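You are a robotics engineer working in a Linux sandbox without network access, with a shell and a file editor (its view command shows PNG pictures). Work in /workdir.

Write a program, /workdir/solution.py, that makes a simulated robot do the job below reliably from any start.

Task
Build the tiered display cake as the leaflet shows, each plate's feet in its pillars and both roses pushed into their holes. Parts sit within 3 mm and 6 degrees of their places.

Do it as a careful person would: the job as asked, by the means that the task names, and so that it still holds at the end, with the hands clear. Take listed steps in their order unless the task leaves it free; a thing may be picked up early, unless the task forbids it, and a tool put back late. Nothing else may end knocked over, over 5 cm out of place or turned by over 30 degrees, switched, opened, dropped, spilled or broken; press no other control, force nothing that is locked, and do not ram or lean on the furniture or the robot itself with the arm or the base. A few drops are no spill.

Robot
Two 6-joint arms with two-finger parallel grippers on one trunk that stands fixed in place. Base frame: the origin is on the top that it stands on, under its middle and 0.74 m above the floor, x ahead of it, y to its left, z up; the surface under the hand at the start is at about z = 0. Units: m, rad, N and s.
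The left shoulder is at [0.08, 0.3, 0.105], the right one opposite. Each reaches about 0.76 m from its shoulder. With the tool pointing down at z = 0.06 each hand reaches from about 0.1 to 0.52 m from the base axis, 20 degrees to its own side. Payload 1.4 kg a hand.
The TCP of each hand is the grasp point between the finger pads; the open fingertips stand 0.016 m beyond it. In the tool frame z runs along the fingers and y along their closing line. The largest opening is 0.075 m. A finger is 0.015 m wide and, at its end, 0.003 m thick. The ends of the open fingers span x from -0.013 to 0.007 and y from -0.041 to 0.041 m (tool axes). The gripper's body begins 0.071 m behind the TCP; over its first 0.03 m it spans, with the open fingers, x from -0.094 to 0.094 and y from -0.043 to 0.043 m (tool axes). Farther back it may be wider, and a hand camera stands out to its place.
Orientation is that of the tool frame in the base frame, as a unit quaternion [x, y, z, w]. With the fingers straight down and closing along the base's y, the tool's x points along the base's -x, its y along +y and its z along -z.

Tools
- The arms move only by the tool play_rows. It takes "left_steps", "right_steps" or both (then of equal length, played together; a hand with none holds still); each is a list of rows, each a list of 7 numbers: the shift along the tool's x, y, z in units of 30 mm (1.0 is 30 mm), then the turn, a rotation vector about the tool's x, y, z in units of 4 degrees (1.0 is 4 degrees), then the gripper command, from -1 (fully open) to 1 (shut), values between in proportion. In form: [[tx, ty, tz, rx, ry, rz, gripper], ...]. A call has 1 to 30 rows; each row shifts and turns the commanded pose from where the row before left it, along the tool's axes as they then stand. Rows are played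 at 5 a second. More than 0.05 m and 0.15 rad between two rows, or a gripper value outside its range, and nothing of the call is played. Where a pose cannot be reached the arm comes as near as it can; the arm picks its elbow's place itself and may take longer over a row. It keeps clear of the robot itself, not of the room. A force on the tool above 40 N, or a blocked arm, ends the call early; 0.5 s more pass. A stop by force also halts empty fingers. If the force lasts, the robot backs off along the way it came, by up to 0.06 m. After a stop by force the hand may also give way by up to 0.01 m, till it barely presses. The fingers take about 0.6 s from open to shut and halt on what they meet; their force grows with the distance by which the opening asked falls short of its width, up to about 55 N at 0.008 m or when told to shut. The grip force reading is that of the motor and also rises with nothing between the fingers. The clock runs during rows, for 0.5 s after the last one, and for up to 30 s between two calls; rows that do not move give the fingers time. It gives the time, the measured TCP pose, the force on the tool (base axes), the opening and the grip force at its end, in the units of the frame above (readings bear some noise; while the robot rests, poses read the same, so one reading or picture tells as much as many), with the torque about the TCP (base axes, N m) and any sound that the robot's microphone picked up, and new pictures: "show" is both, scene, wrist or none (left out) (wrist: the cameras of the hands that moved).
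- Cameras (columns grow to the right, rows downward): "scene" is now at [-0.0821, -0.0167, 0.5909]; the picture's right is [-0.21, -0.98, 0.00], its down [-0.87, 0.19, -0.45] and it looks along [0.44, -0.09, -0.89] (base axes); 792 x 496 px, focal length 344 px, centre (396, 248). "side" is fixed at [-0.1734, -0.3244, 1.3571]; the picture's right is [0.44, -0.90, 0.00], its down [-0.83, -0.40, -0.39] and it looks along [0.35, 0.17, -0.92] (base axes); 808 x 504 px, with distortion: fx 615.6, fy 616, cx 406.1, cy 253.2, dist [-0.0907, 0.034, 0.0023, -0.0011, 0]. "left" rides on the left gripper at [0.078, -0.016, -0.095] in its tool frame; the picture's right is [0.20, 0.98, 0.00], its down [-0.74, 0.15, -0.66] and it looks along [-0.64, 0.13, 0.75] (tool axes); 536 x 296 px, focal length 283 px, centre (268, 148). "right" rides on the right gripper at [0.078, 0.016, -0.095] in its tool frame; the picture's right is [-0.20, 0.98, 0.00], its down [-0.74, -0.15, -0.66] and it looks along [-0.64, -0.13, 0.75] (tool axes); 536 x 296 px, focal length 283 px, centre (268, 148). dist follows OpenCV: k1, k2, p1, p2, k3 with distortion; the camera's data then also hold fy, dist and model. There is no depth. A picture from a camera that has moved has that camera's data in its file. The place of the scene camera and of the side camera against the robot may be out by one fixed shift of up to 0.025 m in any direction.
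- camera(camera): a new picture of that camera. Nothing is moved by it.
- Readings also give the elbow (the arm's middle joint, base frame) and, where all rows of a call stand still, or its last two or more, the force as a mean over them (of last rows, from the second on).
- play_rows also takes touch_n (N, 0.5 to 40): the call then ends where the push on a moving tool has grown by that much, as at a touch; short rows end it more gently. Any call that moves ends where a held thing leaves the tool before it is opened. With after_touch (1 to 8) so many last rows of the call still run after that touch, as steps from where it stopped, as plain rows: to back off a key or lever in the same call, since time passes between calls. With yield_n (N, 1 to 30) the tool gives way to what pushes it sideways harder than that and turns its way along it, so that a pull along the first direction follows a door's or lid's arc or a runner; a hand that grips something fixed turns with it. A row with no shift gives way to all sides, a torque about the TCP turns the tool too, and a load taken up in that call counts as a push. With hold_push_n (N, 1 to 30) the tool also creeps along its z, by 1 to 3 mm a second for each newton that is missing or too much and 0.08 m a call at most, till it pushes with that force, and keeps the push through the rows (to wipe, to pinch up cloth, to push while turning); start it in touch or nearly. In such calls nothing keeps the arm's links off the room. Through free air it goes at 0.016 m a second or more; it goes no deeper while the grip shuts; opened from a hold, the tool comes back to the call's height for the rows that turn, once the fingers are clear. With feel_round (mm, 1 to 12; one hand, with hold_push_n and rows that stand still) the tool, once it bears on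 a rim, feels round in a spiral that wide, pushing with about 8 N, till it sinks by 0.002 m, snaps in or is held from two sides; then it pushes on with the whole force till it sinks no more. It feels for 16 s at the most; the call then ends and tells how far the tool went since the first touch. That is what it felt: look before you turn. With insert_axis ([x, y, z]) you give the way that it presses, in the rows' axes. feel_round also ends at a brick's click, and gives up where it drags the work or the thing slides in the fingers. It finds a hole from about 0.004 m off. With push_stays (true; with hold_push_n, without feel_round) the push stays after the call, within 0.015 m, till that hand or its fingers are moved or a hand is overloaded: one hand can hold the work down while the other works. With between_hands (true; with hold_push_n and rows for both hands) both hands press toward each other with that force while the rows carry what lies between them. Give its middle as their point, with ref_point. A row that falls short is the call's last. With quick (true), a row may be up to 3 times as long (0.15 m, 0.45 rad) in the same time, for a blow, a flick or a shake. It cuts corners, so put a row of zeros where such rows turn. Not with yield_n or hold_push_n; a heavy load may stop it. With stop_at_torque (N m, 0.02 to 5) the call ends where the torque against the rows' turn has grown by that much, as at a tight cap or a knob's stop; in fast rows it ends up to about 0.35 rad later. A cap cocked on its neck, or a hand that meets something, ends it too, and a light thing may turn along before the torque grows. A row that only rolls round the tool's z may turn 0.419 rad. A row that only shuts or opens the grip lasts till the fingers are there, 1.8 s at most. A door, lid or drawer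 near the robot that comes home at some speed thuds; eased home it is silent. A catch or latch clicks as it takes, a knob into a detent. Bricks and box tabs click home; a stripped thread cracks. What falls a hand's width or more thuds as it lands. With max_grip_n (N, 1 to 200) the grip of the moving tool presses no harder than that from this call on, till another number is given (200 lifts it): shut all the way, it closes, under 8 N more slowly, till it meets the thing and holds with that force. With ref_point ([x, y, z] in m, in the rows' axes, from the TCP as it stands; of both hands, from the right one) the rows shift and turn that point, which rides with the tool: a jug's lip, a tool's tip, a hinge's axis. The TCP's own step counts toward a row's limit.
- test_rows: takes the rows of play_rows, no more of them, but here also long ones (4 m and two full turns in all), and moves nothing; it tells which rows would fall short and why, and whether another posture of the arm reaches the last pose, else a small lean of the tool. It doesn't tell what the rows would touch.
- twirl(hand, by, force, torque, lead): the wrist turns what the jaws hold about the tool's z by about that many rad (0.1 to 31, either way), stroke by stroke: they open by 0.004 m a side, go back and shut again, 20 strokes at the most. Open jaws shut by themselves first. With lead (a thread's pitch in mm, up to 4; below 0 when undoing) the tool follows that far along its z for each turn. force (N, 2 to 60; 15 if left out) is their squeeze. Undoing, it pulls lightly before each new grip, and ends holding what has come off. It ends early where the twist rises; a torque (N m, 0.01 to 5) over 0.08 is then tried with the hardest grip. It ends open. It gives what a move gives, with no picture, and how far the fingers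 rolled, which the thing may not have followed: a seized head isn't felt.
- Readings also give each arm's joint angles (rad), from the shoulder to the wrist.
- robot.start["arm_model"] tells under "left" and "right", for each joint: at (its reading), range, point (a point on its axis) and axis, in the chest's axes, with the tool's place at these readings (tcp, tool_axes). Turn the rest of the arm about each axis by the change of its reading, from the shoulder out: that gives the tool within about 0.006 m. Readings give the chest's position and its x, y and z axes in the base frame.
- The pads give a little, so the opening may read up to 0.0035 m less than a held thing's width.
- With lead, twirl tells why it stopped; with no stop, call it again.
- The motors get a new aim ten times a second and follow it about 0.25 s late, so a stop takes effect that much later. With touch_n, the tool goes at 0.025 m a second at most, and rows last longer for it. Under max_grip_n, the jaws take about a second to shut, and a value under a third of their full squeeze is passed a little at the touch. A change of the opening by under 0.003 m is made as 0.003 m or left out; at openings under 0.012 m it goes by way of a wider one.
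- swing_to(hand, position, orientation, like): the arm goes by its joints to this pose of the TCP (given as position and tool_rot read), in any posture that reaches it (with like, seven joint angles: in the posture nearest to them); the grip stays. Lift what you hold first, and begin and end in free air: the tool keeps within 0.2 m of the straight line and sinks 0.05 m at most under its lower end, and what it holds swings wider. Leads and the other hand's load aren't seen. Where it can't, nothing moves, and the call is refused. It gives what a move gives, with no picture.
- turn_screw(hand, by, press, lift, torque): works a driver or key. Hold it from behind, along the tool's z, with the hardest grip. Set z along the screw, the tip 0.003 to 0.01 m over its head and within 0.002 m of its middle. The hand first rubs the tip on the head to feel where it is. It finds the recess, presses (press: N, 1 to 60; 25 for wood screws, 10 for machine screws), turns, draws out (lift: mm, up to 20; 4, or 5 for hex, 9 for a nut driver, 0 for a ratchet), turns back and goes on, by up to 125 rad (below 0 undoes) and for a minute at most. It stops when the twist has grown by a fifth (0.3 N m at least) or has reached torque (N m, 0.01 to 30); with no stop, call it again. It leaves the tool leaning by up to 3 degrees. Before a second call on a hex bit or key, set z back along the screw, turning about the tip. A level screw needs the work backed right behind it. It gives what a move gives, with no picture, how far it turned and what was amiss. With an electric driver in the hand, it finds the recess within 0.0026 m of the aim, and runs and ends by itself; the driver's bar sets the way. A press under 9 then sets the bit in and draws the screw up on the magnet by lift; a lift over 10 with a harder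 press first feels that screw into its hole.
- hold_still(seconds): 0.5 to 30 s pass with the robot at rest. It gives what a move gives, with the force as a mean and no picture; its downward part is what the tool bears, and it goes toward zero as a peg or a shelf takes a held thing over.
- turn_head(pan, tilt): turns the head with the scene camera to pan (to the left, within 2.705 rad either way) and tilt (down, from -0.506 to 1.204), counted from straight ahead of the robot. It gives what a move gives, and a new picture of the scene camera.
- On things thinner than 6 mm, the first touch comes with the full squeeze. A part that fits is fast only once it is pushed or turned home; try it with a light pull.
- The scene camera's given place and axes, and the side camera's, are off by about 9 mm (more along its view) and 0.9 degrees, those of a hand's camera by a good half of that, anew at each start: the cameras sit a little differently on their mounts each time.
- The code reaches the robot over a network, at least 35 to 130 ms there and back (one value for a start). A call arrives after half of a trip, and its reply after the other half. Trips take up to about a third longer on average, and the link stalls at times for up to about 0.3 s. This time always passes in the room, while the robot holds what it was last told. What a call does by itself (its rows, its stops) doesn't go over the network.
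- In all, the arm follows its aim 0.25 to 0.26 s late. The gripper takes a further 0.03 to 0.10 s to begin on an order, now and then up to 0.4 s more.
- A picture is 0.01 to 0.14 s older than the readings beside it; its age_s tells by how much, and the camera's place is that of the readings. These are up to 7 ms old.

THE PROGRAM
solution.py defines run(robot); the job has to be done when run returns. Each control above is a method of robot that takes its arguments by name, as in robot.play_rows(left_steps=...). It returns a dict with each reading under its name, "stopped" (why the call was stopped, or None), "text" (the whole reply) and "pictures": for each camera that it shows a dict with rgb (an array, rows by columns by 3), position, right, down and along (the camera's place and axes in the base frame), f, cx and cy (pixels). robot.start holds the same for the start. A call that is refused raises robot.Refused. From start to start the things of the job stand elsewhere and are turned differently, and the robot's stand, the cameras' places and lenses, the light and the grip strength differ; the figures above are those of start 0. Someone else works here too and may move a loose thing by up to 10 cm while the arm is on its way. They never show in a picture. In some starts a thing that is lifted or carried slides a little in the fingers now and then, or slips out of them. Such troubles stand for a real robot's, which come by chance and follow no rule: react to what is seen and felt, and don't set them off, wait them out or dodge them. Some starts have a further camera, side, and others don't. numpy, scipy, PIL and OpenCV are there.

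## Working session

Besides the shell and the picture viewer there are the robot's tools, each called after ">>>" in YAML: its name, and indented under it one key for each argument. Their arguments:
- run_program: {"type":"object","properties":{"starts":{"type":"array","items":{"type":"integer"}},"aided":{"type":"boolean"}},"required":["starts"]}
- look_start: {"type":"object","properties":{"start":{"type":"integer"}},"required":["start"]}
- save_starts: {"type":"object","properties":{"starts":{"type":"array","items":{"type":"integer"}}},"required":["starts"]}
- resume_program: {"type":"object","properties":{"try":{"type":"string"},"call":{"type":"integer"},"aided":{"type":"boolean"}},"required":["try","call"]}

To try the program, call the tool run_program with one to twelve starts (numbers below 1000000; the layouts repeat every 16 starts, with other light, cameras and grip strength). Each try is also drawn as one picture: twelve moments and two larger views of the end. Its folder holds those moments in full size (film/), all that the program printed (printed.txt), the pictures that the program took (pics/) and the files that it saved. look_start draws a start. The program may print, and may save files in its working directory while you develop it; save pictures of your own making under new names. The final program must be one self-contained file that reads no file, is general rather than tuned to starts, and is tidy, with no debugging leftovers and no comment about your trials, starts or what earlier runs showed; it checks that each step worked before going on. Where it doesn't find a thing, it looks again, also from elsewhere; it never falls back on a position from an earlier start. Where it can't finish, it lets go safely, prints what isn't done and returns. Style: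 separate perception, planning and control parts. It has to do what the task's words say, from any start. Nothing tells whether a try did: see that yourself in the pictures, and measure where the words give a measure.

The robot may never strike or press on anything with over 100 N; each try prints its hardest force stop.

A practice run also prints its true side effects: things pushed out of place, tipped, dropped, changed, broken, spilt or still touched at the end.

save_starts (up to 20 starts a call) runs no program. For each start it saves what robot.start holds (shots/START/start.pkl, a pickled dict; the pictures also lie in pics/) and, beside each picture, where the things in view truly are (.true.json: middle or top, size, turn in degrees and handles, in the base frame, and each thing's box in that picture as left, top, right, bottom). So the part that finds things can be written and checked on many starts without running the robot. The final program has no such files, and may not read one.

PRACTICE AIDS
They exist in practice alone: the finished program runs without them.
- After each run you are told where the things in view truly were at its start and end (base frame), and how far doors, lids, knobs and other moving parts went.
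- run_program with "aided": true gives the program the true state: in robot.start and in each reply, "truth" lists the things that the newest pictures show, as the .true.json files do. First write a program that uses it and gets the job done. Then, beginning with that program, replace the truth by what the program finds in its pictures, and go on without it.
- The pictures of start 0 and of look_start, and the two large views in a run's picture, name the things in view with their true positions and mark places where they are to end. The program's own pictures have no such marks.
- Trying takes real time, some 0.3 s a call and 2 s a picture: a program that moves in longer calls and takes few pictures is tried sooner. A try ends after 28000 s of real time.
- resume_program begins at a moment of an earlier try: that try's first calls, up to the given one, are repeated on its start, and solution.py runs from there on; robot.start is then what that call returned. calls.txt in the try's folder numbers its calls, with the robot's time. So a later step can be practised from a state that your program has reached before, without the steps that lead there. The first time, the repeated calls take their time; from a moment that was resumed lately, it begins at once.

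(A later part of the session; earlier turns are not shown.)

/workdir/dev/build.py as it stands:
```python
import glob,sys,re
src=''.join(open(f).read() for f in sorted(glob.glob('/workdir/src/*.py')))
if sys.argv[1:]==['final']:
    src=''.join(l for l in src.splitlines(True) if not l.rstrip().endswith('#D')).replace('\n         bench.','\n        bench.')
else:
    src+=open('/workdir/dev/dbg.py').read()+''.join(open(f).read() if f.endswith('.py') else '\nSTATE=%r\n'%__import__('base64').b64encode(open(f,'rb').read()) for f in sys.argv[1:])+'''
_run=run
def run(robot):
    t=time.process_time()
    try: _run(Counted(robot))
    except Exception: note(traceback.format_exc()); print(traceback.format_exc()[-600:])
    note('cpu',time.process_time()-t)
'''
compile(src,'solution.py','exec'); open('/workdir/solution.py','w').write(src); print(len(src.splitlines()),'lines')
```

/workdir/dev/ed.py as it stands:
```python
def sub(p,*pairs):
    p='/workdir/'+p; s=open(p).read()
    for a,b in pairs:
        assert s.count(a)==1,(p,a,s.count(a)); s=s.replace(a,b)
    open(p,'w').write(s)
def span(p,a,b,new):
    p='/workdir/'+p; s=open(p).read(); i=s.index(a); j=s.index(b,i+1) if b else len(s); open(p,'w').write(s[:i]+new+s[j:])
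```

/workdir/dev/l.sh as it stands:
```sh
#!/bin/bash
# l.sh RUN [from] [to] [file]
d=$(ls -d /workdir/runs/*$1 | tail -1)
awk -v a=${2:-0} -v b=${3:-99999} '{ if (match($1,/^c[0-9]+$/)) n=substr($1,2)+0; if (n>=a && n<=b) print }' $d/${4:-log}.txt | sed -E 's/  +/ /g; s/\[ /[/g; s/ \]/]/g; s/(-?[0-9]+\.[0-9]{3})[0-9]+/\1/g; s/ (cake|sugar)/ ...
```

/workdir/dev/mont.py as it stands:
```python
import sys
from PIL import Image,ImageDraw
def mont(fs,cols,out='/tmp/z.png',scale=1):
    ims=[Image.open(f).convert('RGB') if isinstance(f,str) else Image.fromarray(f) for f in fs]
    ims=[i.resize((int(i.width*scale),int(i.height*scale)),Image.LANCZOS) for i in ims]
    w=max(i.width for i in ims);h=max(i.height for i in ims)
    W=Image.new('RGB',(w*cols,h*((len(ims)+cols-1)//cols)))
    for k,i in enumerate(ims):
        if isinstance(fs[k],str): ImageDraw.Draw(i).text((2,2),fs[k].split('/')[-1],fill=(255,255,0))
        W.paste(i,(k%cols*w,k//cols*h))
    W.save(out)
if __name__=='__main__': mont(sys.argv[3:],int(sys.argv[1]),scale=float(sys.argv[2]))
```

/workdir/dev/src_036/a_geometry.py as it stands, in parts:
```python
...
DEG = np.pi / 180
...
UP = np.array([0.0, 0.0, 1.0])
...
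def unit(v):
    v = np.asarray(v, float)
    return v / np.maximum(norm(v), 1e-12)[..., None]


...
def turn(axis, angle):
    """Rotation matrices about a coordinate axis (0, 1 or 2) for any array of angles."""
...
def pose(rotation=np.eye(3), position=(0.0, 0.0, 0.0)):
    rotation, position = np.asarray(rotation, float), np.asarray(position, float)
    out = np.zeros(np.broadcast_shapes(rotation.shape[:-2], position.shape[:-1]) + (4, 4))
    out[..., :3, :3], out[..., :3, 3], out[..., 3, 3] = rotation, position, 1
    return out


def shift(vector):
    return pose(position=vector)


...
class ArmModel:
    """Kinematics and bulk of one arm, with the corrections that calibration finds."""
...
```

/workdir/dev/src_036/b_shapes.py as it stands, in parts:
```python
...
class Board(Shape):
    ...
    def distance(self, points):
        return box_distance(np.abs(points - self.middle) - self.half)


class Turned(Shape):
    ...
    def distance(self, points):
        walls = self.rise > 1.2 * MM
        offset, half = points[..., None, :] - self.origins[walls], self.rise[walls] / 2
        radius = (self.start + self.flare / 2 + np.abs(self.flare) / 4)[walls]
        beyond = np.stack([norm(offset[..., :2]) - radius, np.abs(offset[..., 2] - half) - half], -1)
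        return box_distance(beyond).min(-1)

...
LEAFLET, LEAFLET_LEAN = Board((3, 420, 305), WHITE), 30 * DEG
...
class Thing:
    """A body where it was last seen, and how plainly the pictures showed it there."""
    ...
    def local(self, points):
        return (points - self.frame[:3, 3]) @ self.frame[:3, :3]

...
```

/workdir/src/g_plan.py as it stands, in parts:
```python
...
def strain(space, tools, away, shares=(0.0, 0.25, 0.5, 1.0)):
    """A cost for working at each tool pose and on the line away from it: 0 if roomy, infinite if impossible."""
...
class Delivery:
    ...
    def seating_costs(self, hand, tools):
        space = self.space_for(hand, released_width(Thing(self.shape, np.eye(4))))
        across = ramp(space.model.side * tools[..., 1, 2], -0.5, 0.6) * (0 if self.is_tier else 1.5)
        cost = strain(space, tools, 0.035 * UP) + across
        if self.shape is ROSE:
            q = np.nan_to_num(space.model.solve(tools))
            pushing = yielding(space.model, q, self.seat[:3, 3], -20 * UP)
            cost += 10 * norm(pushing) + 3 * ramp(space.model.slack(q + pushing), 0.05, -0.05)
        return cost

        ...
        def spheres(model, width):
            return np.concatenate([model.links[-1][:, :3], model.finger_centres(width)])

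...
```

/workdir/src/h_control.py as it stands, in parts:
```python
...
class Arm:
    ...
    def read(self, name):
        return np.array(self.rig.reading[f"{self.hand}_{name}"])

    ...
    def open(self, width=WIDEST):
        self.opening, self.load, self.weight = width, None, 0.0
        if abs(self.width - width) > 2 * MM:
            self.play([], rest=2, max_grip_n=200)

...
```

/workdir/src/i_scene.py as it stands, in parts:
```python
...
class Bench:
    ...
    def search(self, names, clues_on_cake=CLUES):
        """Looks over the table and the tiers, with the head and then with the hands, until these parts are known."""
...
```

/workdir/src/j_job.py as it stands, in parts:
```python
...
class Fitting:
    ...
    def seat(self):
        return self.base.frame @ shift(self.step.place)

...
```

```bash
cd /workdir && grep -E "overview|anchoring" runs/037_start40/log.txt | cut -c1-260; echo; W=210 dev/l.sh 037_start40 340 375 trace; echo; for s in 32 33 34 35 36 37 38 39 40 41 42 43; do echo -n "$s: "; grep overview runs/037_start$s/log.txt | tail -1 | cut -c1-240; done
```

```text
c0 anchoring left [ 0.  -0.5 -0.4 -0.2 -0.  -0. ] 0 
c1 anchoring right [ 0.  -0.6 -0.4 -0.2  0.   0.1] 0 
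c3 overview < [ 0.3016 -0.1443  0.0453] tilt 0.5 az -163 s 0.86> [< [0.5498 0.133  0.1305] tilt 30.0 az -2 s 0.91> < [0.2963 0.1416 0.0111] tilt 0.0 az -36 s 0.77>] 
c12 anchoring left [ 0.3  0.9 -1.5  1.  -0.2  0.4] 0 
c55 anchoring right [ 1.   0.2  0.2 -0.6 -0.3  0.6] 0 
c70 overview < [ 0.3017 -0.1443  0.0451] tilt 0.5 az -155 s 0.85> [< [0.5587 0.1253 0.1325] tilt 30.0 az -2 s 0.88> < [0.3092 0.1365 0.011 ] tilt 0.0 az -35 s 0.78>] 
c88 anchoring left [-0.2  0.7 -1.5  0.7 -0.4  0.2] 0 
c159 anchoring right [ 0.9  0.2  0.4  0.5 -0.9  0.7] 0 
c329 anchoring right [ 0.1  0.1  0.1 -1.6  0.2  1.2] 0 
c361 anchoring left [ 0.7  0.3  0.4  1.1 -0.9  1.5] 0 
c642 anchoring left [-0.8  0.2  0.7 -0.2  0.7 -0.9] 0 
c731 anchoring right [ 0.7  0.7  0.2  0.4 -0.9  0.7] 0 
c764 anchoring right [-0.7  0.2  0.2 -0.4  0.4 -0.4] 0 

c340 right settle [306.1 -471.1 41.3] lead [-.1 -. 2.3 -.7 -.4 .5] q [-70. 33. 153. -75. 81. 69.] [. -.6 -.2 .5 .5 -.5] F [.2 .6 -.5] w .026
c341 right settle [305.4 -470.2 43.9] lead [-1. -1.2 3.9 -1.1 -.4 .] q [-70. 33. 153. -76. 81. 70.] [-.3 -1.2 . .8 .3 -.7] F [1.7 -1.3 -1.6] w .026
c342 right settle [305.2 -470.2 44.2] lead [-.2 -4. 3.3 -1.2 -.6 -.2] q [-70. 31. 154. -73. 81. 69.] [-.4 -.3 -.4 -1.1 .2 .5] F [1.7 -.3 -1.7] w .026
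c343 right settle [305.8 -471.9 45.1] lead [-1.1 -2.3 1.9 -.8 -.4 .] q [-70. 32. 153. -76. 81. 70.] [-.4 -.4 -.3 .1 .4 -.4] F [1.5 -.4 -2.3] w .026
c344 right settle [305.4 -471.8 44.3] lead [-1.3 -1.4 1.5 -.4 -.2 .] q [-70. 32. 153. -76. 81. 70.] [-.4 -.5 -.1 .6 .4 -.5] F [.5 1. .8] w .026
c345 right grip [305.4 -471.9 43.8] lead [-1.3 -1.3 2.1 -.1 -.1 .1] q [-70. 33. 153. -76. 81. 70.] [-.4 -.7 -.2 1.1 .4 -.5] F [-.5 -.1 .] w .003
c346 right bear [304.7 -470.3 42.6] lead [-1.6 -.7 6. -.2 -.8 .5] q [-70. 32. 153. -73. 81. 69.] [-.4 -.2 -. -2.6 1.1 2.4] F [-2.2 -1. -.5] w .003
c347 right glide [304.3 -470.5 69.9] lead [-1.2 -.5 3.7 .8 -.4 .5] q [-70. 23. 154. -64. 81. 69.] [-.3 .2 -.2 -1.6 .9 2.3] F [-1.9 -.4 1.5] w .003
c348 left travel [280.8 389.5 268.5] lead [-.2 .8 5.8 .4 -.8 -.1] q [25. -30. 101. 64. -5. 5.] [.3 -.1 -.9 .2 -.3 .3] F [-.3 -.7 -.6] w .075
c351 right travel [364.9 91.2 177.2] lead [-1.2 2.1 19.5 3.3 -1.6 .1] q [40. 16. 131. -56. 23. 88.] [.3 -.5 -.4 -3. -.3 1.6] F [-.6 -.7 -2.] w .003
c352 right settle [362.7 90.5 167.2] lead [-1.7 3. 15.5 2.5 -1.4 .1] q [40. 17. 132. -56. 23. 88.] [.5 -.5 -.4 -2.3 -.4 1.1] F [.3 -.9 -.2] w .003
c353 left travel [211.1 181.4 220.8] lead [-1.2 -.2 .7 . -.2 -.2] q [-66. -33. 112. 73. 29. 13.] [-.6 -.1 -.1 .3 .4 -.4] F [.8 -.3 .9] w .075
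c355 left travel [154.9 130. 150.1] lead [-.8 -2. 2.1 -.7 . -.1] q [-105. -36. 138. 75. 67. -108.] [-.3 .1 -.3 -.1 .2 -.4] F [. -.3 .] w .075
c357 right travel [419.8 104. 180.2] lead [2.2 -1. 13.6 1.7 -1.2 .2] q [32. 32. 108. -50. 47. 90.] [-.3 -.2 -1. -1.6 .5 1.2] F [-2.2 -1.4 -2.3] w .003
c358 right settle [421.4 102.8 176.8] lead [2.2 -1.1 14. 1.8 -1.4 .1] q [32. 33. 108. -51. 47. 90.] [-.3 -.3 -.9 -1.7 .4 1.2] F [-3.6 -.4 .4] w .003
c359 left travel [247.7 101.3 227.9] lead [1.1 -1.1 3.1 -.8 -.3 .1] q [-58. -38. 123. 50. 33. -96.] [.1 -.1 -.2 -.5 -.1 -.1] F [-1. -1.6 2.] w .075
c361 left travel [280. 246.1 161.1] lead [-.7 .3 1.3 -.3 -.7 -.3] q [19. -33. 132. 60. -60. 79.] [.7 -. -. .8 -.9 1.5] F [.9 .4 1.1] w .075
c364 left open [280. 246.1 161.4] lead [1.7 .7 3.1 .2 -.8 .3] q [19. -32. 132. 60. -60. 79.] [. -.5 -.2 -.7 .1 -.7] F [.6 .9 .5] w .026
c365 left travel [404.1 226.1 176.7] lead [.6 -.5 3.6 -.1 -.4 -.] q [16. 1. 152. -63. -59. -89.] [-.1 -.4 -.3 . .1 -.3] F [-.3 -.5 .4] w .026
c368 left glide [397.3 205. 176.4] lead [-.3 -1.1 4.3 .1 -.7 .2] q [12. -1. 155. -65. -55. -91.] [-.3 -.9 -. .3 .5 -.] F [.5 .2 -1.] w .026
c369 left settle [396.4 204.2 174.8] lead [.3 -.9 2.9 .5 -.9 .] q [11. -1. 155. -64. -54. -90.] [-.2 -.5 -.2 .3 .2 .6] F [.1 .8 1.4] w .026
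c370 left glide [391.2 191.7 174.4] lead [-.4 -.5 4. .1 -.7 .1] q [9. -3. 157. -64. -52. -90.] [-.1 -.7 -. -.1 .2 -.1] F [1.4 1.4 -.5] w .026
c371 left grip [391.1 191.5 174.6] lead [-.3 -.3 3.8 .1 -.7 .1] q [9. -3. 157. -64. -52. -90.] [-.1 -.6 -.1 -.2 .2 -.1] F [.7 .5 .4] w .003
c372 left bear [390.8 191.5 175.9] lead [.6 -.5 9.6 -.3 -1.7 .] q [9. -3. 157. -64. -52. -90.] [-.1 -.7 -.4 -1.3 .2 -1.] F [.4 .9 -.5] w .003
c373 right bear [421.8 102.9 175.9] lead [1.8 -1.4 2.9 .3 -.7 .] q [32. 33. 107. -51. 48. 90.] [-.3 . -.3 -.4 .3 -.1] F [-1.6 -.5 -.3] w .003
c374 right open [421.8 102.9 174.8] lead [1.8 -1.4 3.9 .7 -.7 .1] q [32. 33. 107. -50. 48. 90.] [-.3 .1 -.3 -.9 .4 .3] F [-1. . -.5] w .030
c375 right glide [456.6 91.1 179.1] lead [1.7 -1.4 3.6 .5 -.5 .1] q [28. 37. 100. -48. 51. 90.] [-.3 .1 -.5 -.7 .4 .4] F [-1.7 -.5 .] w .030

32: c66 overview < [ 0.3114 -0.1684  0.0453] tilt 0.3 az 93 s 0.81> [< [0.5886 0.1023 0.1322] tilt 30.0 az 2 s 0.89> < [0.3113 0.1351 0.0108] tilt 0.0 az -26 s 0.79>] 
33: c66 overview < [ 0.3297 -0.1395  0.0381] tilt 0.8 az -127 s 0.82> [< [0.5887 0.1173 0.1339] tilt 30.0 az 2 s 0.87> < [0.3104 0.1371 0.0109] tilt 0.0 az -41 s 0.75>] 
34: c69 overview < [ 0.3224 -0.1487  0.0281] tilt 0.3 az -3 s 0.87> [< [0.5855 0.0524 0.135 ] tilt 30.0 az 0 s 0.94> < [0.3101 0.1357 0.0109] tilt 0.0 az -31 s 0.78>] 
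35: c66 overview < [ 0.3203 -0.178   0.0298] tilt 0.8 az -48 s 0.78> [< [0.5689 0.0633 0.1335] tilt 30.0 az 4 s 0.86> < [0.3076 0.0862 0.0111] tilt 0.0 az -46 s 0.75>] 
36: c66 overview < [ 0.3088 -0.167   0.0564] tilt 0.2 az 65 s 0.88> [< [0.5804 0.0716 0.1336] tilt 30.0 az 1 s 0.88> < [0.31   0.1355 0.0112] tilt 0.0 az -32 s 0.80>] 
37: c67 overview < [ 0.3051 -0.261   0.0407] tilt 0.3 az 63 s 0.77> [< [0.5673 0.0442 0.1318] tilt 30.0 az -1 s 0.85> < [0.3075 0.0349 0.0113] tilt 0.0 az -22 s 0.79>] 
38: c65 overview < [ 0.312  -0.2002  0.0547] tilt 0.2 az 147 s 0.76> [< [0.5448 0.1261 0.1313] tilt 30.0 az -3 s 0.88> < [0.3073 0.0839 0.0115] tilt 0.0 az -44 s 0.80>] 
39: c66 overview < [ 0.3025 -0.0438  0.047 ] tilt 0.9 az 165 s 0.83> [< [0.5697 0.17   0.1336] tilt 30.0 az 8 s 0.87> < [0.309  0.2352 0.009 ] tilt 0.0 az 78 s 0.80>] 
40: c70 overview < [ 0.3017 -0.1443  0.0451] tilt 0.5 az -155 s 0.85> [< [0.5587 0.1253 0.1325] tilt 30.0 az -2 s 0.88> < [0.3092 0.1365 0.011 ] tilt 0.0 az -35 s 0.78>] 
41: c67 overview < [ 0.3321 -0.1667  0.0366] tilt 0.2 az -128 s 0.86> [< [0.5678 0.1533 0.1325] tilt 30.0 az -5 s 0.91> < [0.3085 0.1354 0.011 ] tilt 0.0 az -28 s 0.77>] 
42: c64 overview < [ 0.3028 -0.0523  0.0361] tilt 0.3 az -162 s 0.80> [< [0.5425 0.2036 0.1346] tilt 30.0 az 1 s 0.92> < [0.3109 0.2359 0.0098] tilt 0.0 az 5 s 0.74>] 
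43: c67 overview < [ 0.3192 -0.0592  0.0373] tilt 0.7 az -178 s 0.77> [< [0.5611 0.1397 0.1336] tilt 30.0 az 8 s 0.87> < [0.3096 0.2361 0.0101] tilt 0.0 az -35 s 0.79>] 
```

```bash
cd /workdir && grep -c anchoring runs/037_start*/log.txt; grep anchoring runs/037_start*/log.txt | grep -vE ":c[01] " | cut -c1-150; cat dev/show.py; cat runs/037_start40/printed.txt | head
```

```text
runs/037_start32/log.txt:10
runs/037_start33/log.txt:9
runs/037_start34/log.txt:9
runs/037_start35/log.txt:6
runs/037_start36/log.txt:7
runs/037_start37/log.txt:9
runs/037_start38/log.txt:7
runs/037_start39/log.txt:5
runs/037_start40/log.txt:11
runs/037_start41/log.txt:7
runs/037_start42/log.txt:6
runs/037_start43/log.txt:8
runs/037_start32/log.txt:c26 anchoring left [ 0.8  0.   0.6 -0.1 -0.8  0.5] 0 
runs/037_start32/log.txt:c44 anchoring right [ 0.1 -0.4  0.6 -0.6 -0.9 -1.6] 0 
runs/037_start32/log.txt:c70 anchoring right [-0.9 -0.3  0.2 -0.1  0.8 -0.1] 0 
runs/037_start32/log.txt:c121 anchoring left [ 0.9 -0.1  0.1  0.  -0.7  0.7] 0 
runs/037_start32/log.txt:c253 anchoring right [-0.8 -0.2  0.   0.6  0.6 -0.4] 0 
runs/037_start32/log.txt:c349 anchoring right [-0.7 -0.3  0.1  0.1  0.5 -0.3] 0 
runs/037_start32/log.txt:c435 anchoring right [ 0.8  0.3 -0.2  0.8 -1.   1.3] 0 
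runs/037_start32/log.txt:c459 anchoring left [-0.9  0.   0.4 -0.1 -0.2 -0.4] 0 
runs/037_start33/log.txt:c70 anchoring left [ 1.1 -0.1  0.  -0.2 -0.5  0.8] 0 
runs/037_start33/log.txt:c121 anchoring right [-1.  -0.  -0.1 -0.   0.5 -1.1] 0 
runs/037_start33/log.txt:c306 anchoring left [ 0.9  0.1  0.3 -0.1 -0.6  0.3] 0 
runs/037_start33/log.txt:c402 anchoring right [ 0.9  0.4 -0.4  0.1 -1.2  0.9] 0 
runs/037_start33/log.txt:c471 anchoring left [ 0.4  0.2 -0.4  1.7 -0.8  1.3] 0 
runs/037_start33/log.txt:c513 anchoring left [ 0.8  0.1 -0.7  0.6 -0.6  0.6] 0 
runs/037_start33/log.txt:c609 anchoring right [-0.3 -0.4 -0.1  1.6  0.5 -1.3] 0 
runs/037_start34/log.txt:c27 anchoring left [ 0.1  1.  -1.6  0.9 -0.3 -0.2] 0 
runs/037_start34/log.txt:c167 anchoring left [-0.2  0.6 -1.4  0.8 -0.7  0.2] 0 
runs/037_start34/log.txt:c212 anchoring right [-0.7 -0.2  0.2  0.1  1.  -0.6] 0 
runs/037_start34/log.txt:c289 anchoring left [ 0.5  0.1 -3.4  3.5  0.4  0.4] 0 
runs/037_start34/log.txt:c350 anchoring left [ 1.1  0.   0.2 -0.2 -0.3  0.5] 0 
runs/037_start34/log.txt:c356 anchoring right [-0.4 -0.7  0.5  1.6  0.4 -1.3] 0 
runs/037_start34/log.txt:c512 anchoring left [ 1.3  0.4 -0.5  0.3 -0.9  0.7] 0 
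runs/037_start35/log.txt:c24 anchoring left [ 0.4  1.8 -4.3  3.1 -0.5  0.9] 0 
runs/037_start35/log.txt:c246 anchoring left [ 0.8  0.2  0.  -0.5 -0.1  0. ] 0 
runs/037_start35/log.txt:c279 anchoring right [-0.6 -1.7  0.5  2.8  0.5 -1.7] 0 
runs/037_start35/log.txt:c639 anchoring right [-0.8  0.   0.1 -0.4  0.3  0. ] 0 
runs/037_start36/log.txt:c263 anchoring left [-0.8 -0.5  1.  -0.3  0.6 -0.8] 0 
runs/037_start36/log.txt:c302 anchoring left [-7.9  1.8 13.2 34.  45.6 11. ] 0 
runs/037_start36/log.txt:c324 anchoring right [ 1.1 -0.1  0.1 -0.3 -0.1  1.3] 0 
runs/037_start36/log.txt:c377 anchoring right [-0.7  0.4 -0.6  0.5  0.4 -0.2] 0 
runs/037_start36/log.txt:c499 anchoring left [ 0.8 -0.2 -0.1 -0.  -0.6 -0. ] 0 
runs/037_start37/log.txt:c27 anchoring left [ 0.8 -0.3  0.2  0.4 -0.9  0.2] 0 
runs/037_start37/log.txt:c69 anchoring left [-0.8  0.3  0.2  0.7 -0.2 -0.8] 0 
runs/037_start37/log.txt:c238 anchoring right [-0.9 -0.   0.2  0.5  0.9 -0.9] 0 
runs/037_start37/log.txt:c343 anchoring right [-1.  -0.2 -0.2  0.3  0.7 -0.8] 0 
runs/037_start37/log.txt:c346 anchoring left [-0.4  0.2  0.   1.6  0.6  0.9] 2.28 
runs/037_start37/log.txt:c451 anchoring right [-0.7  0.3 -0.1  0.5  0.2 -0.2] 0 
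runs/037_start37/log.txt:c566 anchoring left [-0.2  0.6 -1.2  0.8 -0.1 -0.3] 0 
runs/037_start38/log.txt:c27 anchoring right [ 0.9  0.1 -0.  -0.1  0.2  0.9] 0 
runs/037_start38/log.txt:c121 anchoring left [ 0.8  0.5 -0.4  0.4 -0.5  0.7] 0 
runs/037_start38/log.txt:c130 anchoring right [ 0.3 -0.6  1.4 -0.6  0.4 -0.4] 0 
runs/037_start38/log.txt:c421 anchoring right [ 1.2  0.7  0.7  0.8 -0.9  1.7] 0 
runs/037_start38/log.txt:c532 anchoring right [0.9 0.5 0.1 0.2 0.6 0.8] 0 
runs/037_start39/log.txt:c199 anchoring right [-0.8  0.4 -0.4  0.2  0.1 -0.6] 0 
runs/037_start39/log.txt:c232 anchoring left [-0.9  0.1  0.1 -0.6  0.5 -0.1] 0 
runs/037_start39/log.txt:c479 anchoring left [-0.8  0.3 -0.6  0.2  1.  -0.6] 0 
runs/037_start40/log.txt:c12 anchoring left [ 0.3  0.9 -1.5  1.  -0.2  0.4] 0 
runs/037_start40/log.txt:c55 anchoring right [ 1.   0.2  0.2 -0.6 -0.3  0.6] 0 
runs/037_start40/log.txt:c88 anchoring left [-0.2  0.7 -1.5  0.7 -0.4  0.2] 0 
runs/037_start40/log.txt:c159 anchoring right [ 0.9  0.2  0.4  0.5 -0.9  0.7] 0 
runs/037_start40/log.txt:c329 anchoring right [ 0.1  0.1  0.1 -1.6  0.2  1.2] 0 
runs/037_start40/log.txt:c361 anchoring left [ 0.7  0.3  0.4  1.1 -0.9  1.5] 0 
runs/037_start40/log.txt:c642 anchoring left [-0.8  0.2  0.7 -0.2  0.7 -0.9] 0 
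runs/037_start40/log.txt:c731 anchoring right [ 0.7  0.7  0.2  0.4 -0.9  0.7] 0 
runs/037_start40/log.txt:c764 anchoring right [-0.7  0.2  0.2 -0.4  0.4 -0.4] 0 
runs/037_start41/log.txt:c43 anchoring right [ 0.8  0.   0.7 -0.5 -0.9  0.4] 0 
runs/037_start41/log.txt:c102 anchoring left [ 1.1 -0.9  0.9 -0.3 -0.6  0.1] 0 
runs/037_start41/log.txt:c304 anchoring left [ 0.8 -0.2 -0.3  0.3 -0.5  0.4] 0 
runs/037_start41/log.txt:c448 anchoring right [-0.8  0.3 -0.2  0.3  1.2 -0.5] 0 
runs/037_start41/log.txt:c685 anchoring left [-1.   0.4 -0.6  0.2  0.9 -1. ] 0 
runs/037_start42/log.txt:c225 anchoring right [-0.7 -0.5  0.7 -0.3  0.2 -0.1] 0 
runs/037_start42/log.txt:c453 anchoring left [ 1.1 -0.   0.1  0.1 -0.3  0.5] 0 
runs/037_start42/log.txt:c480 anchoring right [ 1.   0.1  0.3  0.7 -1.1  1.1] 0 
runs/037_start42/log.txt:c592 anchoring right [-0.2  0.6 -1.3  0.9  0.1  0.2] 0 
runs/037_start43/log.txt:c49 anchoring right [-0.8  0.1  0.1 -0.1 -0.2 -0.7] 0 
runs/037_start43/log.txt:c231 anchoring left [-0.8  0.6  0.2  0.6  0.7 -1.1] 0 
runs/037_start43/log.txt:c249 anchoring right [ 0.8  0.5 -0.6  0.6 -0.4  0.8] 0 
runs/037_start43/log.txt:c400 anchoring right [ 0.8  0.   0.3 -0.2  0.1  0.1] 0 
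runs/037_start43/log.txt:c420 anchoring left [ 0.  -0.9  1.2 -0.4  0.4 -0.3] 0 
runs/037_start43/log.txt:c443 anchoring right [-0.9 -0.1  0.8 -1.5  1.   0.2] 0 
exec(open('/workdir/dev/lib.py').read())
a=[x for x in sys.argv[2:] if '=' not in x]; o=dict(x.split('=') for x in sys.argv[2:] if '=' in x)
R=records(sys.argv[1]); ims=[]
for n in a:
    for k in ([int(n)] if n.isdigit() else [k for k in R if R[k]['tag']==n]):
        x=R[k]; im=draw(recview(x),[] if 'raw' in o else unpack(x['things']),int(o.get('s',2)),unpack(x['others']),'mask' in o,int(o.get('crop',0))); cv2.putText(im,f"{k} {x['tag']} {x['cam']}",(3,14),0,.5,(255,255,0)); ims.append(im)
mont(ims,int(o.get('cols',2)),scale=float(o.get('z',1)))
middle tier: it does not sit in its place
```

```bash
cd /workdir && cat dev/lib.py | head -40; cat > /tmp/leaf.py <<'EOF'
exec(open('/workdir/dev/lib.py').read())
import re,glob
for run in sys.argv[1:]:
    d='/workdir/runs/'+run
    line=[l for l in open(d+'/log.txt') if 'overview' in l][-1]
    m=re.findall(r'< \[([^\]]+)\] tilt (\S+) az (\S+)',line)[1]
    c=np.array(m[0].split(),float); f=pose(turn(2,float(m[2])*DEG)@turn(1,30*DEG),c)@shift(-LEAFLET.middle); L=Thing(LEAFLET,f)
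    out=[]
    for l in open(d+'/trace.txt'):
        p=l.split(); q=np.array(re.search(r' q \[([^\]]+)\]',l)[1].split(),float)*DEG; M=ArmModel(p[1]); s=M.spheres(q,float(p[-1]))
        g=LEAFLET.distance(L.local(s))-M.radii; out.append((g.min(),p[0],p[1],p[2],M.group[g.argmin()],s[g.argmin()].round(3)))
    print(run); [print('  ',round(o[0]*1e3,1),*o[1:]) for o in sorted(out,key=lambda o:o[0])[:3]]
EOF
python3 /tmp/leaf.py 037_start40 037_start38 037_start42 037_start39 037_start43 037_start37
python3 - <<'EOF'
import cv2,glob,numpy as np
fs=sorted(glob.glob('/workdir/runs/037_start40/film/*.png')); ims=[cv2.imread(f) for f in fs]; print(ims[0].shape)
h,w=ims[0].shape[:2]
cv2.imwrite('/tmp/z.png',np.vstack([np.hstack([cv2.resize(cv2.absdiff(i,ims[0])*4,(320,200)) for i in ims[k:k+4]]) for k in (0,4,8)])); print([f.split('/')[-1] for f in fs])
EOF
```

```text
import glob,pickle,sys,time,json
sys.path.insert(0,'/workdir/dev')
for _f in sorted(glob.glob('/workdir/src/*.py')): exec(compile(open(_f).read(),_f,'exec'))
np.set_printoptions(precision=3,suppress=True,linewidth=200)
from mont import mont
def draw(view,things,s=2,others=(),mask=False,crop=None):
    im=cv2.resize(view.rgb,None,fx=s,fy=s,interpolation=cv2.INTER_CUBIC)
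    if mask:
        v,u=np.mgrid[0:view.size[1]:2,0:view.size[0]:2]; h=view.bulk.hides(view.eye,view.eye+view.rays(np.c_[u.ravel(),v.ravel()])*2).reshape(u.shape)
        for c in cv2.findContours(h.astype('uint8'),cv2.RETR_LIST,cv2.CHAIN_APPROX_SIMPLE)[0]: cv2.polylines(im,[c*2*s],True,(255,0,255))
    for t in things:
        o=Outline(t,view,[x for x in list(things)+list(others) if x is not t])
        if not len(o.points): continue
        m,p=o.measure(2)
        for px,q in zip(o.pixels,p*np.exp(-.5*m*m)): cv2.circle(im,tuple(np.rint(((px+.5)*s-.5)*16).astype(int)),12,(0,0,255) if q>.3 else (255,0,0),-1,cv2.LINE_AA,4)
        cv2.putText(im,f'{t.name} {t.score:.2f}',tuple((view.project(t.centre)*s+[10,10]).astype(int)),0,.45,(0,255,255))
    if crop:
        c=(view.project(things[0].centre)*s); im=cv2.getRectSubPix(im,(crop*s,crop*s),tuple(map(float,np.rint(c)+.5)))
    return im
def picframe(p): return pose(Rotation.from_matrix(np.c_[p['right'],p['down'],p['along']]).as_matrix(),p['position'])
ARMS={h:ArmModel(h) for h in HANDS}
def logview(l,C=None):
    o=l['last']; v=View(l['pic'],picframe(l['pic']),None)
    A={h:ArmModel(h) for h in HANDS}
    if C is not None:
        A[l['cam']].base=C@inverse(v.frame)@A[l['cam']].base; v.frame=C
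    v.bulk=Bulk([(A[h],A[h].joints(o[h+'_joint angles']),o[h+'_width']) for h in HANDS]); return v
def bundle(pairs,fixed={},pose_sig=(.01,.1),others=lambda t,v:()):
    """pairs: (thing, view). Solves dr,dz per circle. fixed: {(r,z):(fix_r,fix_z)}"""
    keys={};blocks=[]
    for t,v in pairs:
        o=Outline(t,v,others(t,v)); 
        if len(o.points)<12: continue
        m,p=o.measure(3); P=apply(inverse(t.frame),o.points); sh=t.shape
        d=np.abs(norm(P[:,None,:2]-sh.origins[:,:2])-sh.start)+np.abs(P[:,None,2]-sh.origins[:,2]); c=d.argmin(1); ok=d.min(1)<1e-6
        loc=(o.points-v.eye)@v.frame[:3,:3]; sl=v.focal*np.c_[o.normals,-(o.normals*loc[:,:2]).sum(1)/loc[:,2]]/loc[:,2:]@v.frame[:3,:3].T
        A=np.c_[sl,np.cross(o.points-t.frame[:3,3],sl)]; B=np.zeros((len(A),80)); sl=sl@t.frame[:3,:3]
        for i in np.where(ok)[0]:
            og=sh.origins[c[i]]; k=(round(sh.start[c[i]]*1e3,1),round(og[2]*1e3,1)); j=keys.setdefault(k,len(keys))
            B[i,2+2*j]=sl[i]@unit((P[i]-og)*[1,1,0])*MM; B[i,3+2*j]=sl[i,2]*MM; B[i,int(og[2]<0)]=sl[i]@(np.sign(og)*[1,1,0])*MM
037_start40
   -8.9 c403 left glide 4 [0.517 0.007 0.115]
   8.6 c446 left glide 4 [ 0.498 -0.069  0.086]
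   9.6 c416 left settle 4 [ 0.5   -0.057  0.091]
037_start38
   31.5 c339 right glide 5 [0.49  0.015 0.134]
   36.6 c146 left travel 4 [ 0.486 -0.015  0.155]
   43.9 c395 left glide 5 [0.429 0.257 0.001]
037_start42
   14.0 c154 left settle 5 [0.486 0.133 0.087]
   17.6 c153 left glide 5 [0.486 0.132 0.095]
   18.7 c155 left grip 5 [0.482 0.123 0.09 ]
037_start39
   2.7 c539 left settle 5 [0.464 0.365 0.012]
   2.8 c248 left settle 5 [0.513 0.3   0.099]
   2.9 c247 left settle 5 [0.513 0.298 0.099]
037_start43
   7.8 c482 left settle 5 [0.488 0.282 0.083]
   9.2 c480 left glide 5 [0.483 0.283 0.077]
   10.0 c481 left settle 5 [0.485 0.282 0.082]
037_start37
   15.9 c342 right glide 5 [ 0.528 -0.015  0.121]
   39.5 c427 right glide 5 [ 0.487 -0.091  0.101]
   39.5 c428 right settle 5 [ 0.487 -0.091  0.101]
(400, 640, 3)
['00_0s.png', '01_45s.png', '02_119s.png', '03_181s.png', '04_253s.png', '05_401s.png', '06_556s.png', '07_816s.png', '08_919s.png', '09_1076s.png', '10_1303s.png', '11_1472s.png']
```

View /tmp/z.png

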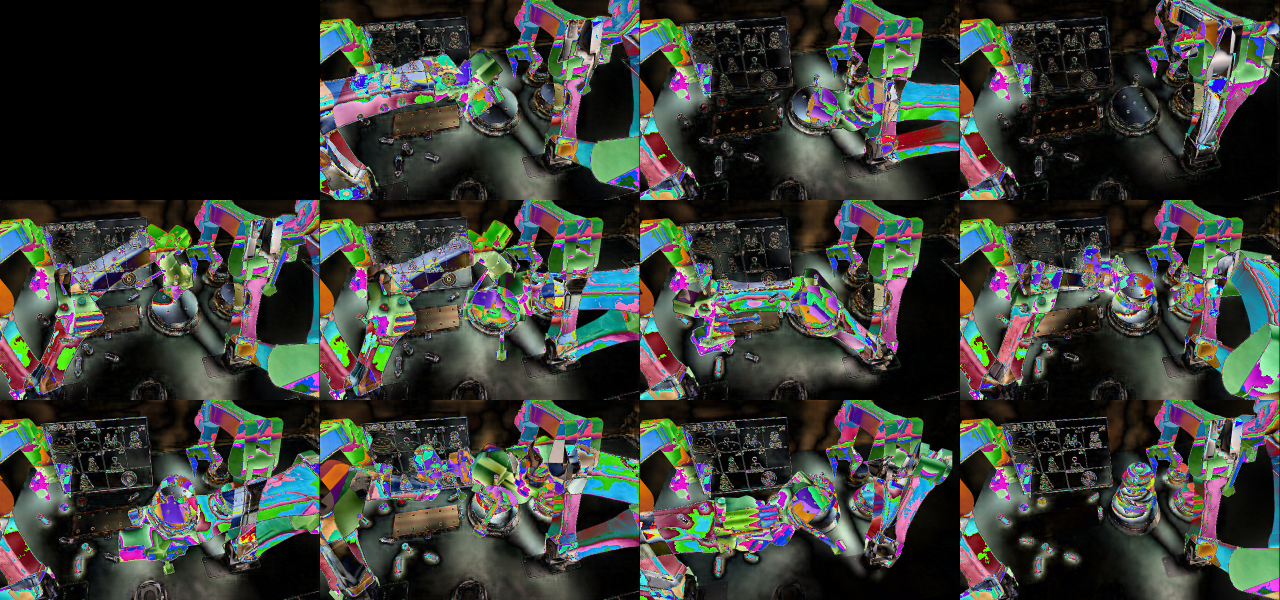

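```bash
cd /workdir && python3 dev/plantest.py "cake tier" 0 1 2 3 4 5 6 7 8 9 10 11 12 13 14 15 > /tmp/before.txt 2>&1
cat > /tmp/e.py <<'EOF'
exec(open('/workdir/dev/ed.py').read())
sub('src/g_plan.py',
('''        cost = strain(space, tools, 0.035 * UP) + across
''','''        cost = strain(space, tools, 0.035 * UP) + across
        if self.is_tier:
            outward = unit((tools[..., :3, 3] - self.seat[:3, 3]) * [1, 1, 0])
            cost = np.maximum(cost, strain(space, tools, 0.032 * outward, (1.0,)))
'''))
EOF
python3 /tmp/e.py; python3 dev/plantest.py "cake tier" 0 1 2 3 4 5 6 7 8 9 10 11 12 13 14 15 > /tmp/after.txt 2>&1; paste -d'\n' <(grep -v missing /tmp/before.txt | sed -E 's/ [0-9.]+s$//') <(grep -v missing /tmp/after.txt| sed -E 's/ [0-9.]+s$//') | uniq | cut -c1-170
```

```text
layout 0 -0.15
  middle cake  [ 0.29 -0.4 ] pick right 7.2 lean 87 az 10 b 90 | over 4.2 at [0.34 0.17 0.14] yy -1.0 zz -0.5 b 90 | seat left 0.0 lean 90
  top cake tie [ 0.455 -0.405] pick right 2.4 lean 87 az 36 b 90 | seat right 0.1 lean 87
layout 1 -0.15
  middle cake  [ 0.29 -0.4 ] pick right 7.2 lean 87 az 10 b 90 | over 4.2 at [0.34 0.17 0.14] yy -1.0 zz -0.5 b 90 | seat left 0.0 lean 90
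  top cake tie [ 0.455 -0.405] pick right 2.4 lean 87 az 36 b 90 | seat right 0.1 lean 87
layout 2 -0.15
  middle cake  [ 0.29 -0.4 ] pick right 7.2 lean 87 az 10 b 90 | over 4.2 at [0.34 0.17 0.14] yy -1.0 zz -0.5 b 90 | seat left 0.0 lean 90
  middle cake  [ 0.29 -0.4 ] pick right 7.2 lean 87 az 10 b 90 | over 4.2 at [0.37 0.15 0.14] yy -1.0 zz -0.5 b 75 | seat left 0.0 lean 90
  top cake tie [ 0.455 -0.405] pick right 2.4 lean 87 az 36 b 90 | seat right 0.1 lean 87
layout 3 -0.2
  middle cake  [ 0.29 -0.45] pick right 7.0 lean 87 az 4 b 90 | over 4.2 at [0.31 0.1  0.14] yy -1.0 zz -0.8 b 90 | seat left 0.0 lean 90
  top cake tie [ 0.455 -0.455] pick right 3.4 lean 87 az 36 b 90 | seat right 0.1 lean 87
layout 4 -0.15
  middle cake  [ 0.29 -0.4 ] pick right 7.2 lean 87 az 10 b 90 | over 4.2 at [0.34 0.17 0.14] yy -1.0 zz -0.5 b 90 | seat left 0.0 lean 90
  top cake tie [ 0.455 -0.405] pick right 2.4 lean 87 az 36 b 90 | seat right 0.1 lean 87
layout 5 -0.25
  middle cake  [ 0.29 -0.5 ] pick right 6.5 lean 87 az -2 b 90 | over 4.2 at [0.35 0.08 0.14] yy -1.0 zz -0.8 b 90 | seat left 0.0 lean 90
  top cake tie [ 0.455 -0.505] pick right 4.4 lean 87 az 32 b 90 | seat right 0.1 lean 87
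layout 6 -0.2
  middle cake  [ 0.29 -0.45] pick right 7.1 lean 87 az 4 b 90 | over 4.4 at [0.31 0.1  0.14] yy -1.0 zz -0.8 b 90 | seat left 0.0 lean 90
  middle cake  [ 0.29 -0.45] pick right 7.0 lean 87 az 4 b 90 | over 4.3 at [0.34 0.13 0.15] yy -1.0 zz -0.4 b 90 | seat left 0.0 lean 90
  top cake tie [ 0.455 -0.455] pick right 3.4 lean 87 az 36 b 90 | seat right 0.1 lean 87
layout 7 -0.05
  middle cake  [ 0.29 -0.3 ] pick right 7.5 lean 87 az 32 b 90 | over 4.1 at [ 0.42 -0.28  0.12] yy -1.0 zz -0.5 b 75 | seat left 0.0 lean 90
  middle cake  [ 0.29 -0.3 ] pick right 7.5 lean 87 az 32 b 90 | over 4.1 at [ 0.44 -0.28  0.12] yy -1.0 zz -0.4 b 75 | seat left 0.0 lean 90
  top cake tie [ 0.455 -0.305] pick right 2.0 lean 87 az 42 b 75 | seat right 0.0 lean 87
layout 8 -0.15
  middle cake  [ 0.29 -0.4 ] pick right 7.2 lean 87 az 10 b 90 | over 4.3 at [0.41 0.12 0.16] yy 1.0 zz -0.3 b -60 | seat left 0.0 lean 90
  middle cake  [ 0.29 -0.4 ] pick right 7.3 lean 87 az 10 b 90 | over 4.3 at [0.39 0.14 0.17] yy 1.0 zz -0.5 b -60 | seat left 0.0 lean 90
  top cake tie [ 0.455 -0.405] pick right 2.4 lean 87 az 36 b 90 | seat right 0.1 lean 87
layout 9 -0.15
  middle cake  [ 0.29 -0.4 ] pick right 7.2 lean 87 az 10 b 90 | over 4.3 at [0.41 0.12 0.16] yy 1.0 zz -0.3 b -60 | seat left 0.0 lean 90
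  middle cake  [ 0.29 -0.4 ] pick right 7.3 lean 87 az 10 b 90 | over 4.3 at [0.39 0.14 0.17] yy 1.0 zz -0.4 b -60 | seat left 0.0 lean 90
  top cake tie [ 0.455 -0.405] pick right 2.4 lean 87 az 36 b 90 | seat right 0.1 lean 87
layout 10 -0.05
  middle cake  [ 0.29 -0.3 ] pick right 7.7 lean 87 az 32 b 90 | over 4.3 at [ 0.44 -0.28  0.12] yy -1.0 zz -0.3 b 90 | seat left 0.0 lean 90
  middle cake  [ 0.29 -0.3 ] pick right 7.6 lean 87 az 32 b 90 | over 4.1 at [ 0.42 -0.28  0.12] yy -1.0 zz -0.4 b 90 | seat left 0.0 lean 90
  top cake tie [ 0.455 -0.305] pick right 2.0 lean 87 az 42 b 75 | seat right 0.0 lean 87
layout 11 -0.05
  middle cake  [ 0.29 -0.3 ] pick right 7.5 lean 87 az 32 b 90 | over 4.1 at [ 0.42 -0.28  0.12] yy -1.0 zz -0.5 b 75 | seat left 0.0 lean 90
  middle cake  [ 0.29 -0.3 ] pick right 7.5 lean 87 az 32 b 90 | over 4.1 at [ 0.42 -0.28  0.12] yy -1.0 zz -0.4 b 75 | seat left 0.0 lean 90
  top cake tie [ 0.455 -0.305] pick right 2.0 lean 87 az 42 b 75 | seat right 0.0 lean 87
layout 12 -0.15
  middle cake  [ 0.29 -0.4 ] pick right 7.2 lean 87 az 10 b 90 | over 4.2 at [0.34 0.17 0.14] yy -1.0 zz -0.5 b 90 | seat left 0.0 lean 90
  middle cake  [ 0.29 -0.4 ] pick right 7.2 lean 87 az 10 b 90 | over 4.3 at [0.41 0.12 0.16] yy -1.0 zz -0.3 b 75 | seat left 0.0 lean 90
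  top cake tie [ 0.455 -0.405] pick right 2.4 lean 87 az 36 b 90 | seat right 0.1 lean 87
layout 13 -0.15
  middle cake  [ 0.29 -0.4 ] pick right 7.2 lean 87 az 10 b 90 | over 4.3 at [0.41 0.12 0.16] yy 1.0 zz -0.3 b -60 | seat left 0.0 lean 90
  middle cake  [ 0.29 -0.4 ] pick right 7.3 lean 87 az 10 b 90 | over 4.3 at [0.39 0.14 0.17] yy 1.0 zz -0.4 b -60 | seat left 0.0 lean 90
  top cake tie [ 0.455 -0.405] pick right 2.4 lean 87 az 36 b 90 | seat right 0.1 lean 87
layout 14 -0.2
  middle cake  [ 0.29 -0.45] pick right 7.0 lean 87 az 4 b 90 | over 4.2 at [0.31 0.1  0.14] yy -1.0 zz -0.8 b 90 | seat left 0.0 lean 90
  middle cake  [ 0.29 -0.45] pick right 7.0 lean 87 az 4 b 90 | over 4.2 at [0.34 0.17 0.14] yy -1.0 zz -0.5 b 90 | seat left 0.0 lean 90
  top cake tie [ 0.455 -0.455] pick right 3.4 lean 87 az 36 b 90 | seat right 0.1 lean 87
layout 15 -0.15
  middle cake  [ 0.29 -0.4 ] pick right 7.2 lean 87 az 10 b 90 | over 4.2 at [0.34 0.17 0.14] yy -1.0 zz -0.5 b 90 | seat left 0.0 lean 90
  top cake tie [ 0.455 -0.405] pick right 2.4 lean 87 az 36 b 90 | seat right 0.1 lean 87
```

```bash
cd /workdir && python3 dev/build.py final && python3 dev/names.py | grep -E "undefined|unused"; echo ---; grep -nE "note\(|#D|checkpoint|restore|truth|pickle|open\(|traceback|true_near" solution.py; echo ---; awk 'length>130 {print FILENAME": "FNR": "length}' solution.py; echo ---; grep -n "#" solution.py | grep -v "=====" | cut -c1-170; tail -22 solution.py; python3 -m pyflakes solution.py 2>&1 | head; cat dev/names.py
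```

```text
2274 lines
unused local __init__ lens_y
unused local torques point
unused local torques force
unused local genexpr .0
unused local fingertips self
unused local fingertips width
unused local finger_centres width
unused local finger_centres x
unused local finger_centres z
unused local finger_centres radius
unused local hand_solids half
unused local genexpr .0
unused local lines eye
unused local genexpr .0
unused local genexpr .0
unused local fit others
unused local genexpr .0
unused local genexpr .0
unused local find_fixture yaws
unused local genexpr .0
unused local support motion
unused local genexpr .0
unused local genexpr .0
unused local genexpr .0
unused local genexpr .0
unused local genexpr .0
unused local genexpr .0
unused local genexpr .0
unused local genexpr .0
unused local bulk_of q
unused local axis_holds height
unused local axis_holds pad
unused local axis_holds dislike
unused local axis_holds can_seat
unused local genexpr .0
unused local strain tools
unused local strain away
unused local __init__ azimuths
unused local genexpr .0
unused local genexpr .0
unused local genexpr .0
unused local genexpr .0
unused local besides ignored
unused local genexpr .0
unused local lambda outward
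unused local watch dislike
unused local watch ignored
unused local watch places
unused local take_stock outdated
unused local genexpr .0
unused local genexpr .0
unused local search clues_on_cake
unused local genexpr .0
unused local genexpr .0
unused local genexpr .0
unused local genexpr .0
unused local genexpr .0
unused local genexpr .0
unused local genexpr .0
unused local genexpr .0
unused local genexpr .0
unused globals {'run'}
---
1569:    def open(self, width=WIDEST):
1715:                arm.open()
1999:                arm.open(released_width(arm.load))
2042:            arm.open(move.opening)
2059:            arm.open(move.opening)
2167:        arm.open(released_width(arm.load))
---
solution.py: 604: 135
solution.py: 728: 141
solution.py: 731: 132
solution.py: 812: 131
solution.py: 904: 132
solution.py: 933: 132
solution.py: 1082: 131
solution.py: 1301: 140
solution.py: 1328: 132
solution.py: 1345: 131
solution.py: 1497: 137
solution.py: 1666: 133
solution.py: 1698: 131
solution.py: 1711: 137
solution.py: 1877: 142
---
19:# Geometry
127:    # For each moving link: its centre of mass, its mass, and how many joints carry it.
129:    # Spheres (x, z, radius in mm) that fill one finger, in tool axes.
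244:# What a surface looks like. OPEN is whatever lies behind a thing, VAGUE has no one colour.
411:# The heights of the faces on which a stray part may come to lie.
423:    marks: tuple = ()    # for each view, how plainly it showed each edge point
458:# Perception
697:# The stretch of table (x, y) on which things are looked for.
785:# What gives a part away: a material, the shapes that have it, the backdrops that hide it, and its least half width.
787:# On a cake, only its gold band shows a pillar.
953:# Planning
965:    # The gap wanted at close work by the base, upper arm, forearm, wrist, hand, fingers and load.
996:        # The robot keeps a wide and uncertain berth round the arms' feet, so gaps to those count for less.
1102:    tool: np.ndarray    # the tool's pose in the part's frame
1103:    back: np.ndarray    # the way by which the open hand leaves, in tool axes
1157:    offer: np.ndarray = None    # in a handover, the pose of the hand that gives
1395:# Control
1618:# The job
1662:    # ---- Getting about ----
1723:    # ---- Getting to know the place ----
1807:    # ---- Finding parts ----
1988:    # ---- After a setback ----
2022:    # ---- Taking the part ----
2089:    # ---- Bringing it to its seat ----
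2172:    # ---- Setting it in ----
        self.last_known, self.released, self.fallen = bench.remember(seen, placed), False, True
        raise Setback("it does not sit in its place")


def run(robot):
    bench, steps, fitting = Bench(Rig(robot)), list(LEAFLET_STEPS), None
    try:
        bench.explore()
        bench.search([step.name for step in steps if step.shape not in STANDS])
        while steps:
            fitting = Fitting(bench, steps)
            fitting.carry_out()
            steps.pop(0)
    except bench.rig.mishaps as failure:
        print(f"Giving up: {failure}. Not in place: {', '.join(step.name for step in steps)}.")
    for arm in sorted(bench.rig.arms, key=lambda arm: not arm.holds):
        with suppress(*bench.rig.mishaps):
            if arm.load:
                fitting.recover()
            if arm.holds:
                fitting.set_down(arm)
            bench.park(arm)
python3.13: No module named pyflakes
import symtable,builtins,sys
src=open('/workdir/solution.py').read()
top=symtable.symtable(src,'s','exec')
g={s.get_name() for s in top.get_symbols() if s.is_assigned() or s.is_imported() or s.is_namespace()}
used=set()
def walk(t):
    for s in t.get_symbols():
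        if s.is_referenced() and s.is_global():
            used.add(s.get_name())
            if s.get_name() not in g and not hasattr(builtins,s.get_name()): print('undefined',t.get_name(),s.get_name())
        if t.get_type()=='function' and s.is_local() and not s.is_referenced() and s.get_name()!='_' and not any(s.get_name() in [x.get_name() for x in c.get_symbols()] for c in t.get_children()): print('unused local',t.get_name(),s.get_name())
    for c in t.get_children(): walk(c)
walk(top); print('unused globals',g-used)
import re
for m in set(re.findall(r'    def (\w+)',src))|set(re.findall(r'self\.(\w+)',src)):
    if len(re.findall(r'\b'+m+r'\b',src))<2: print('unused member',m)
```

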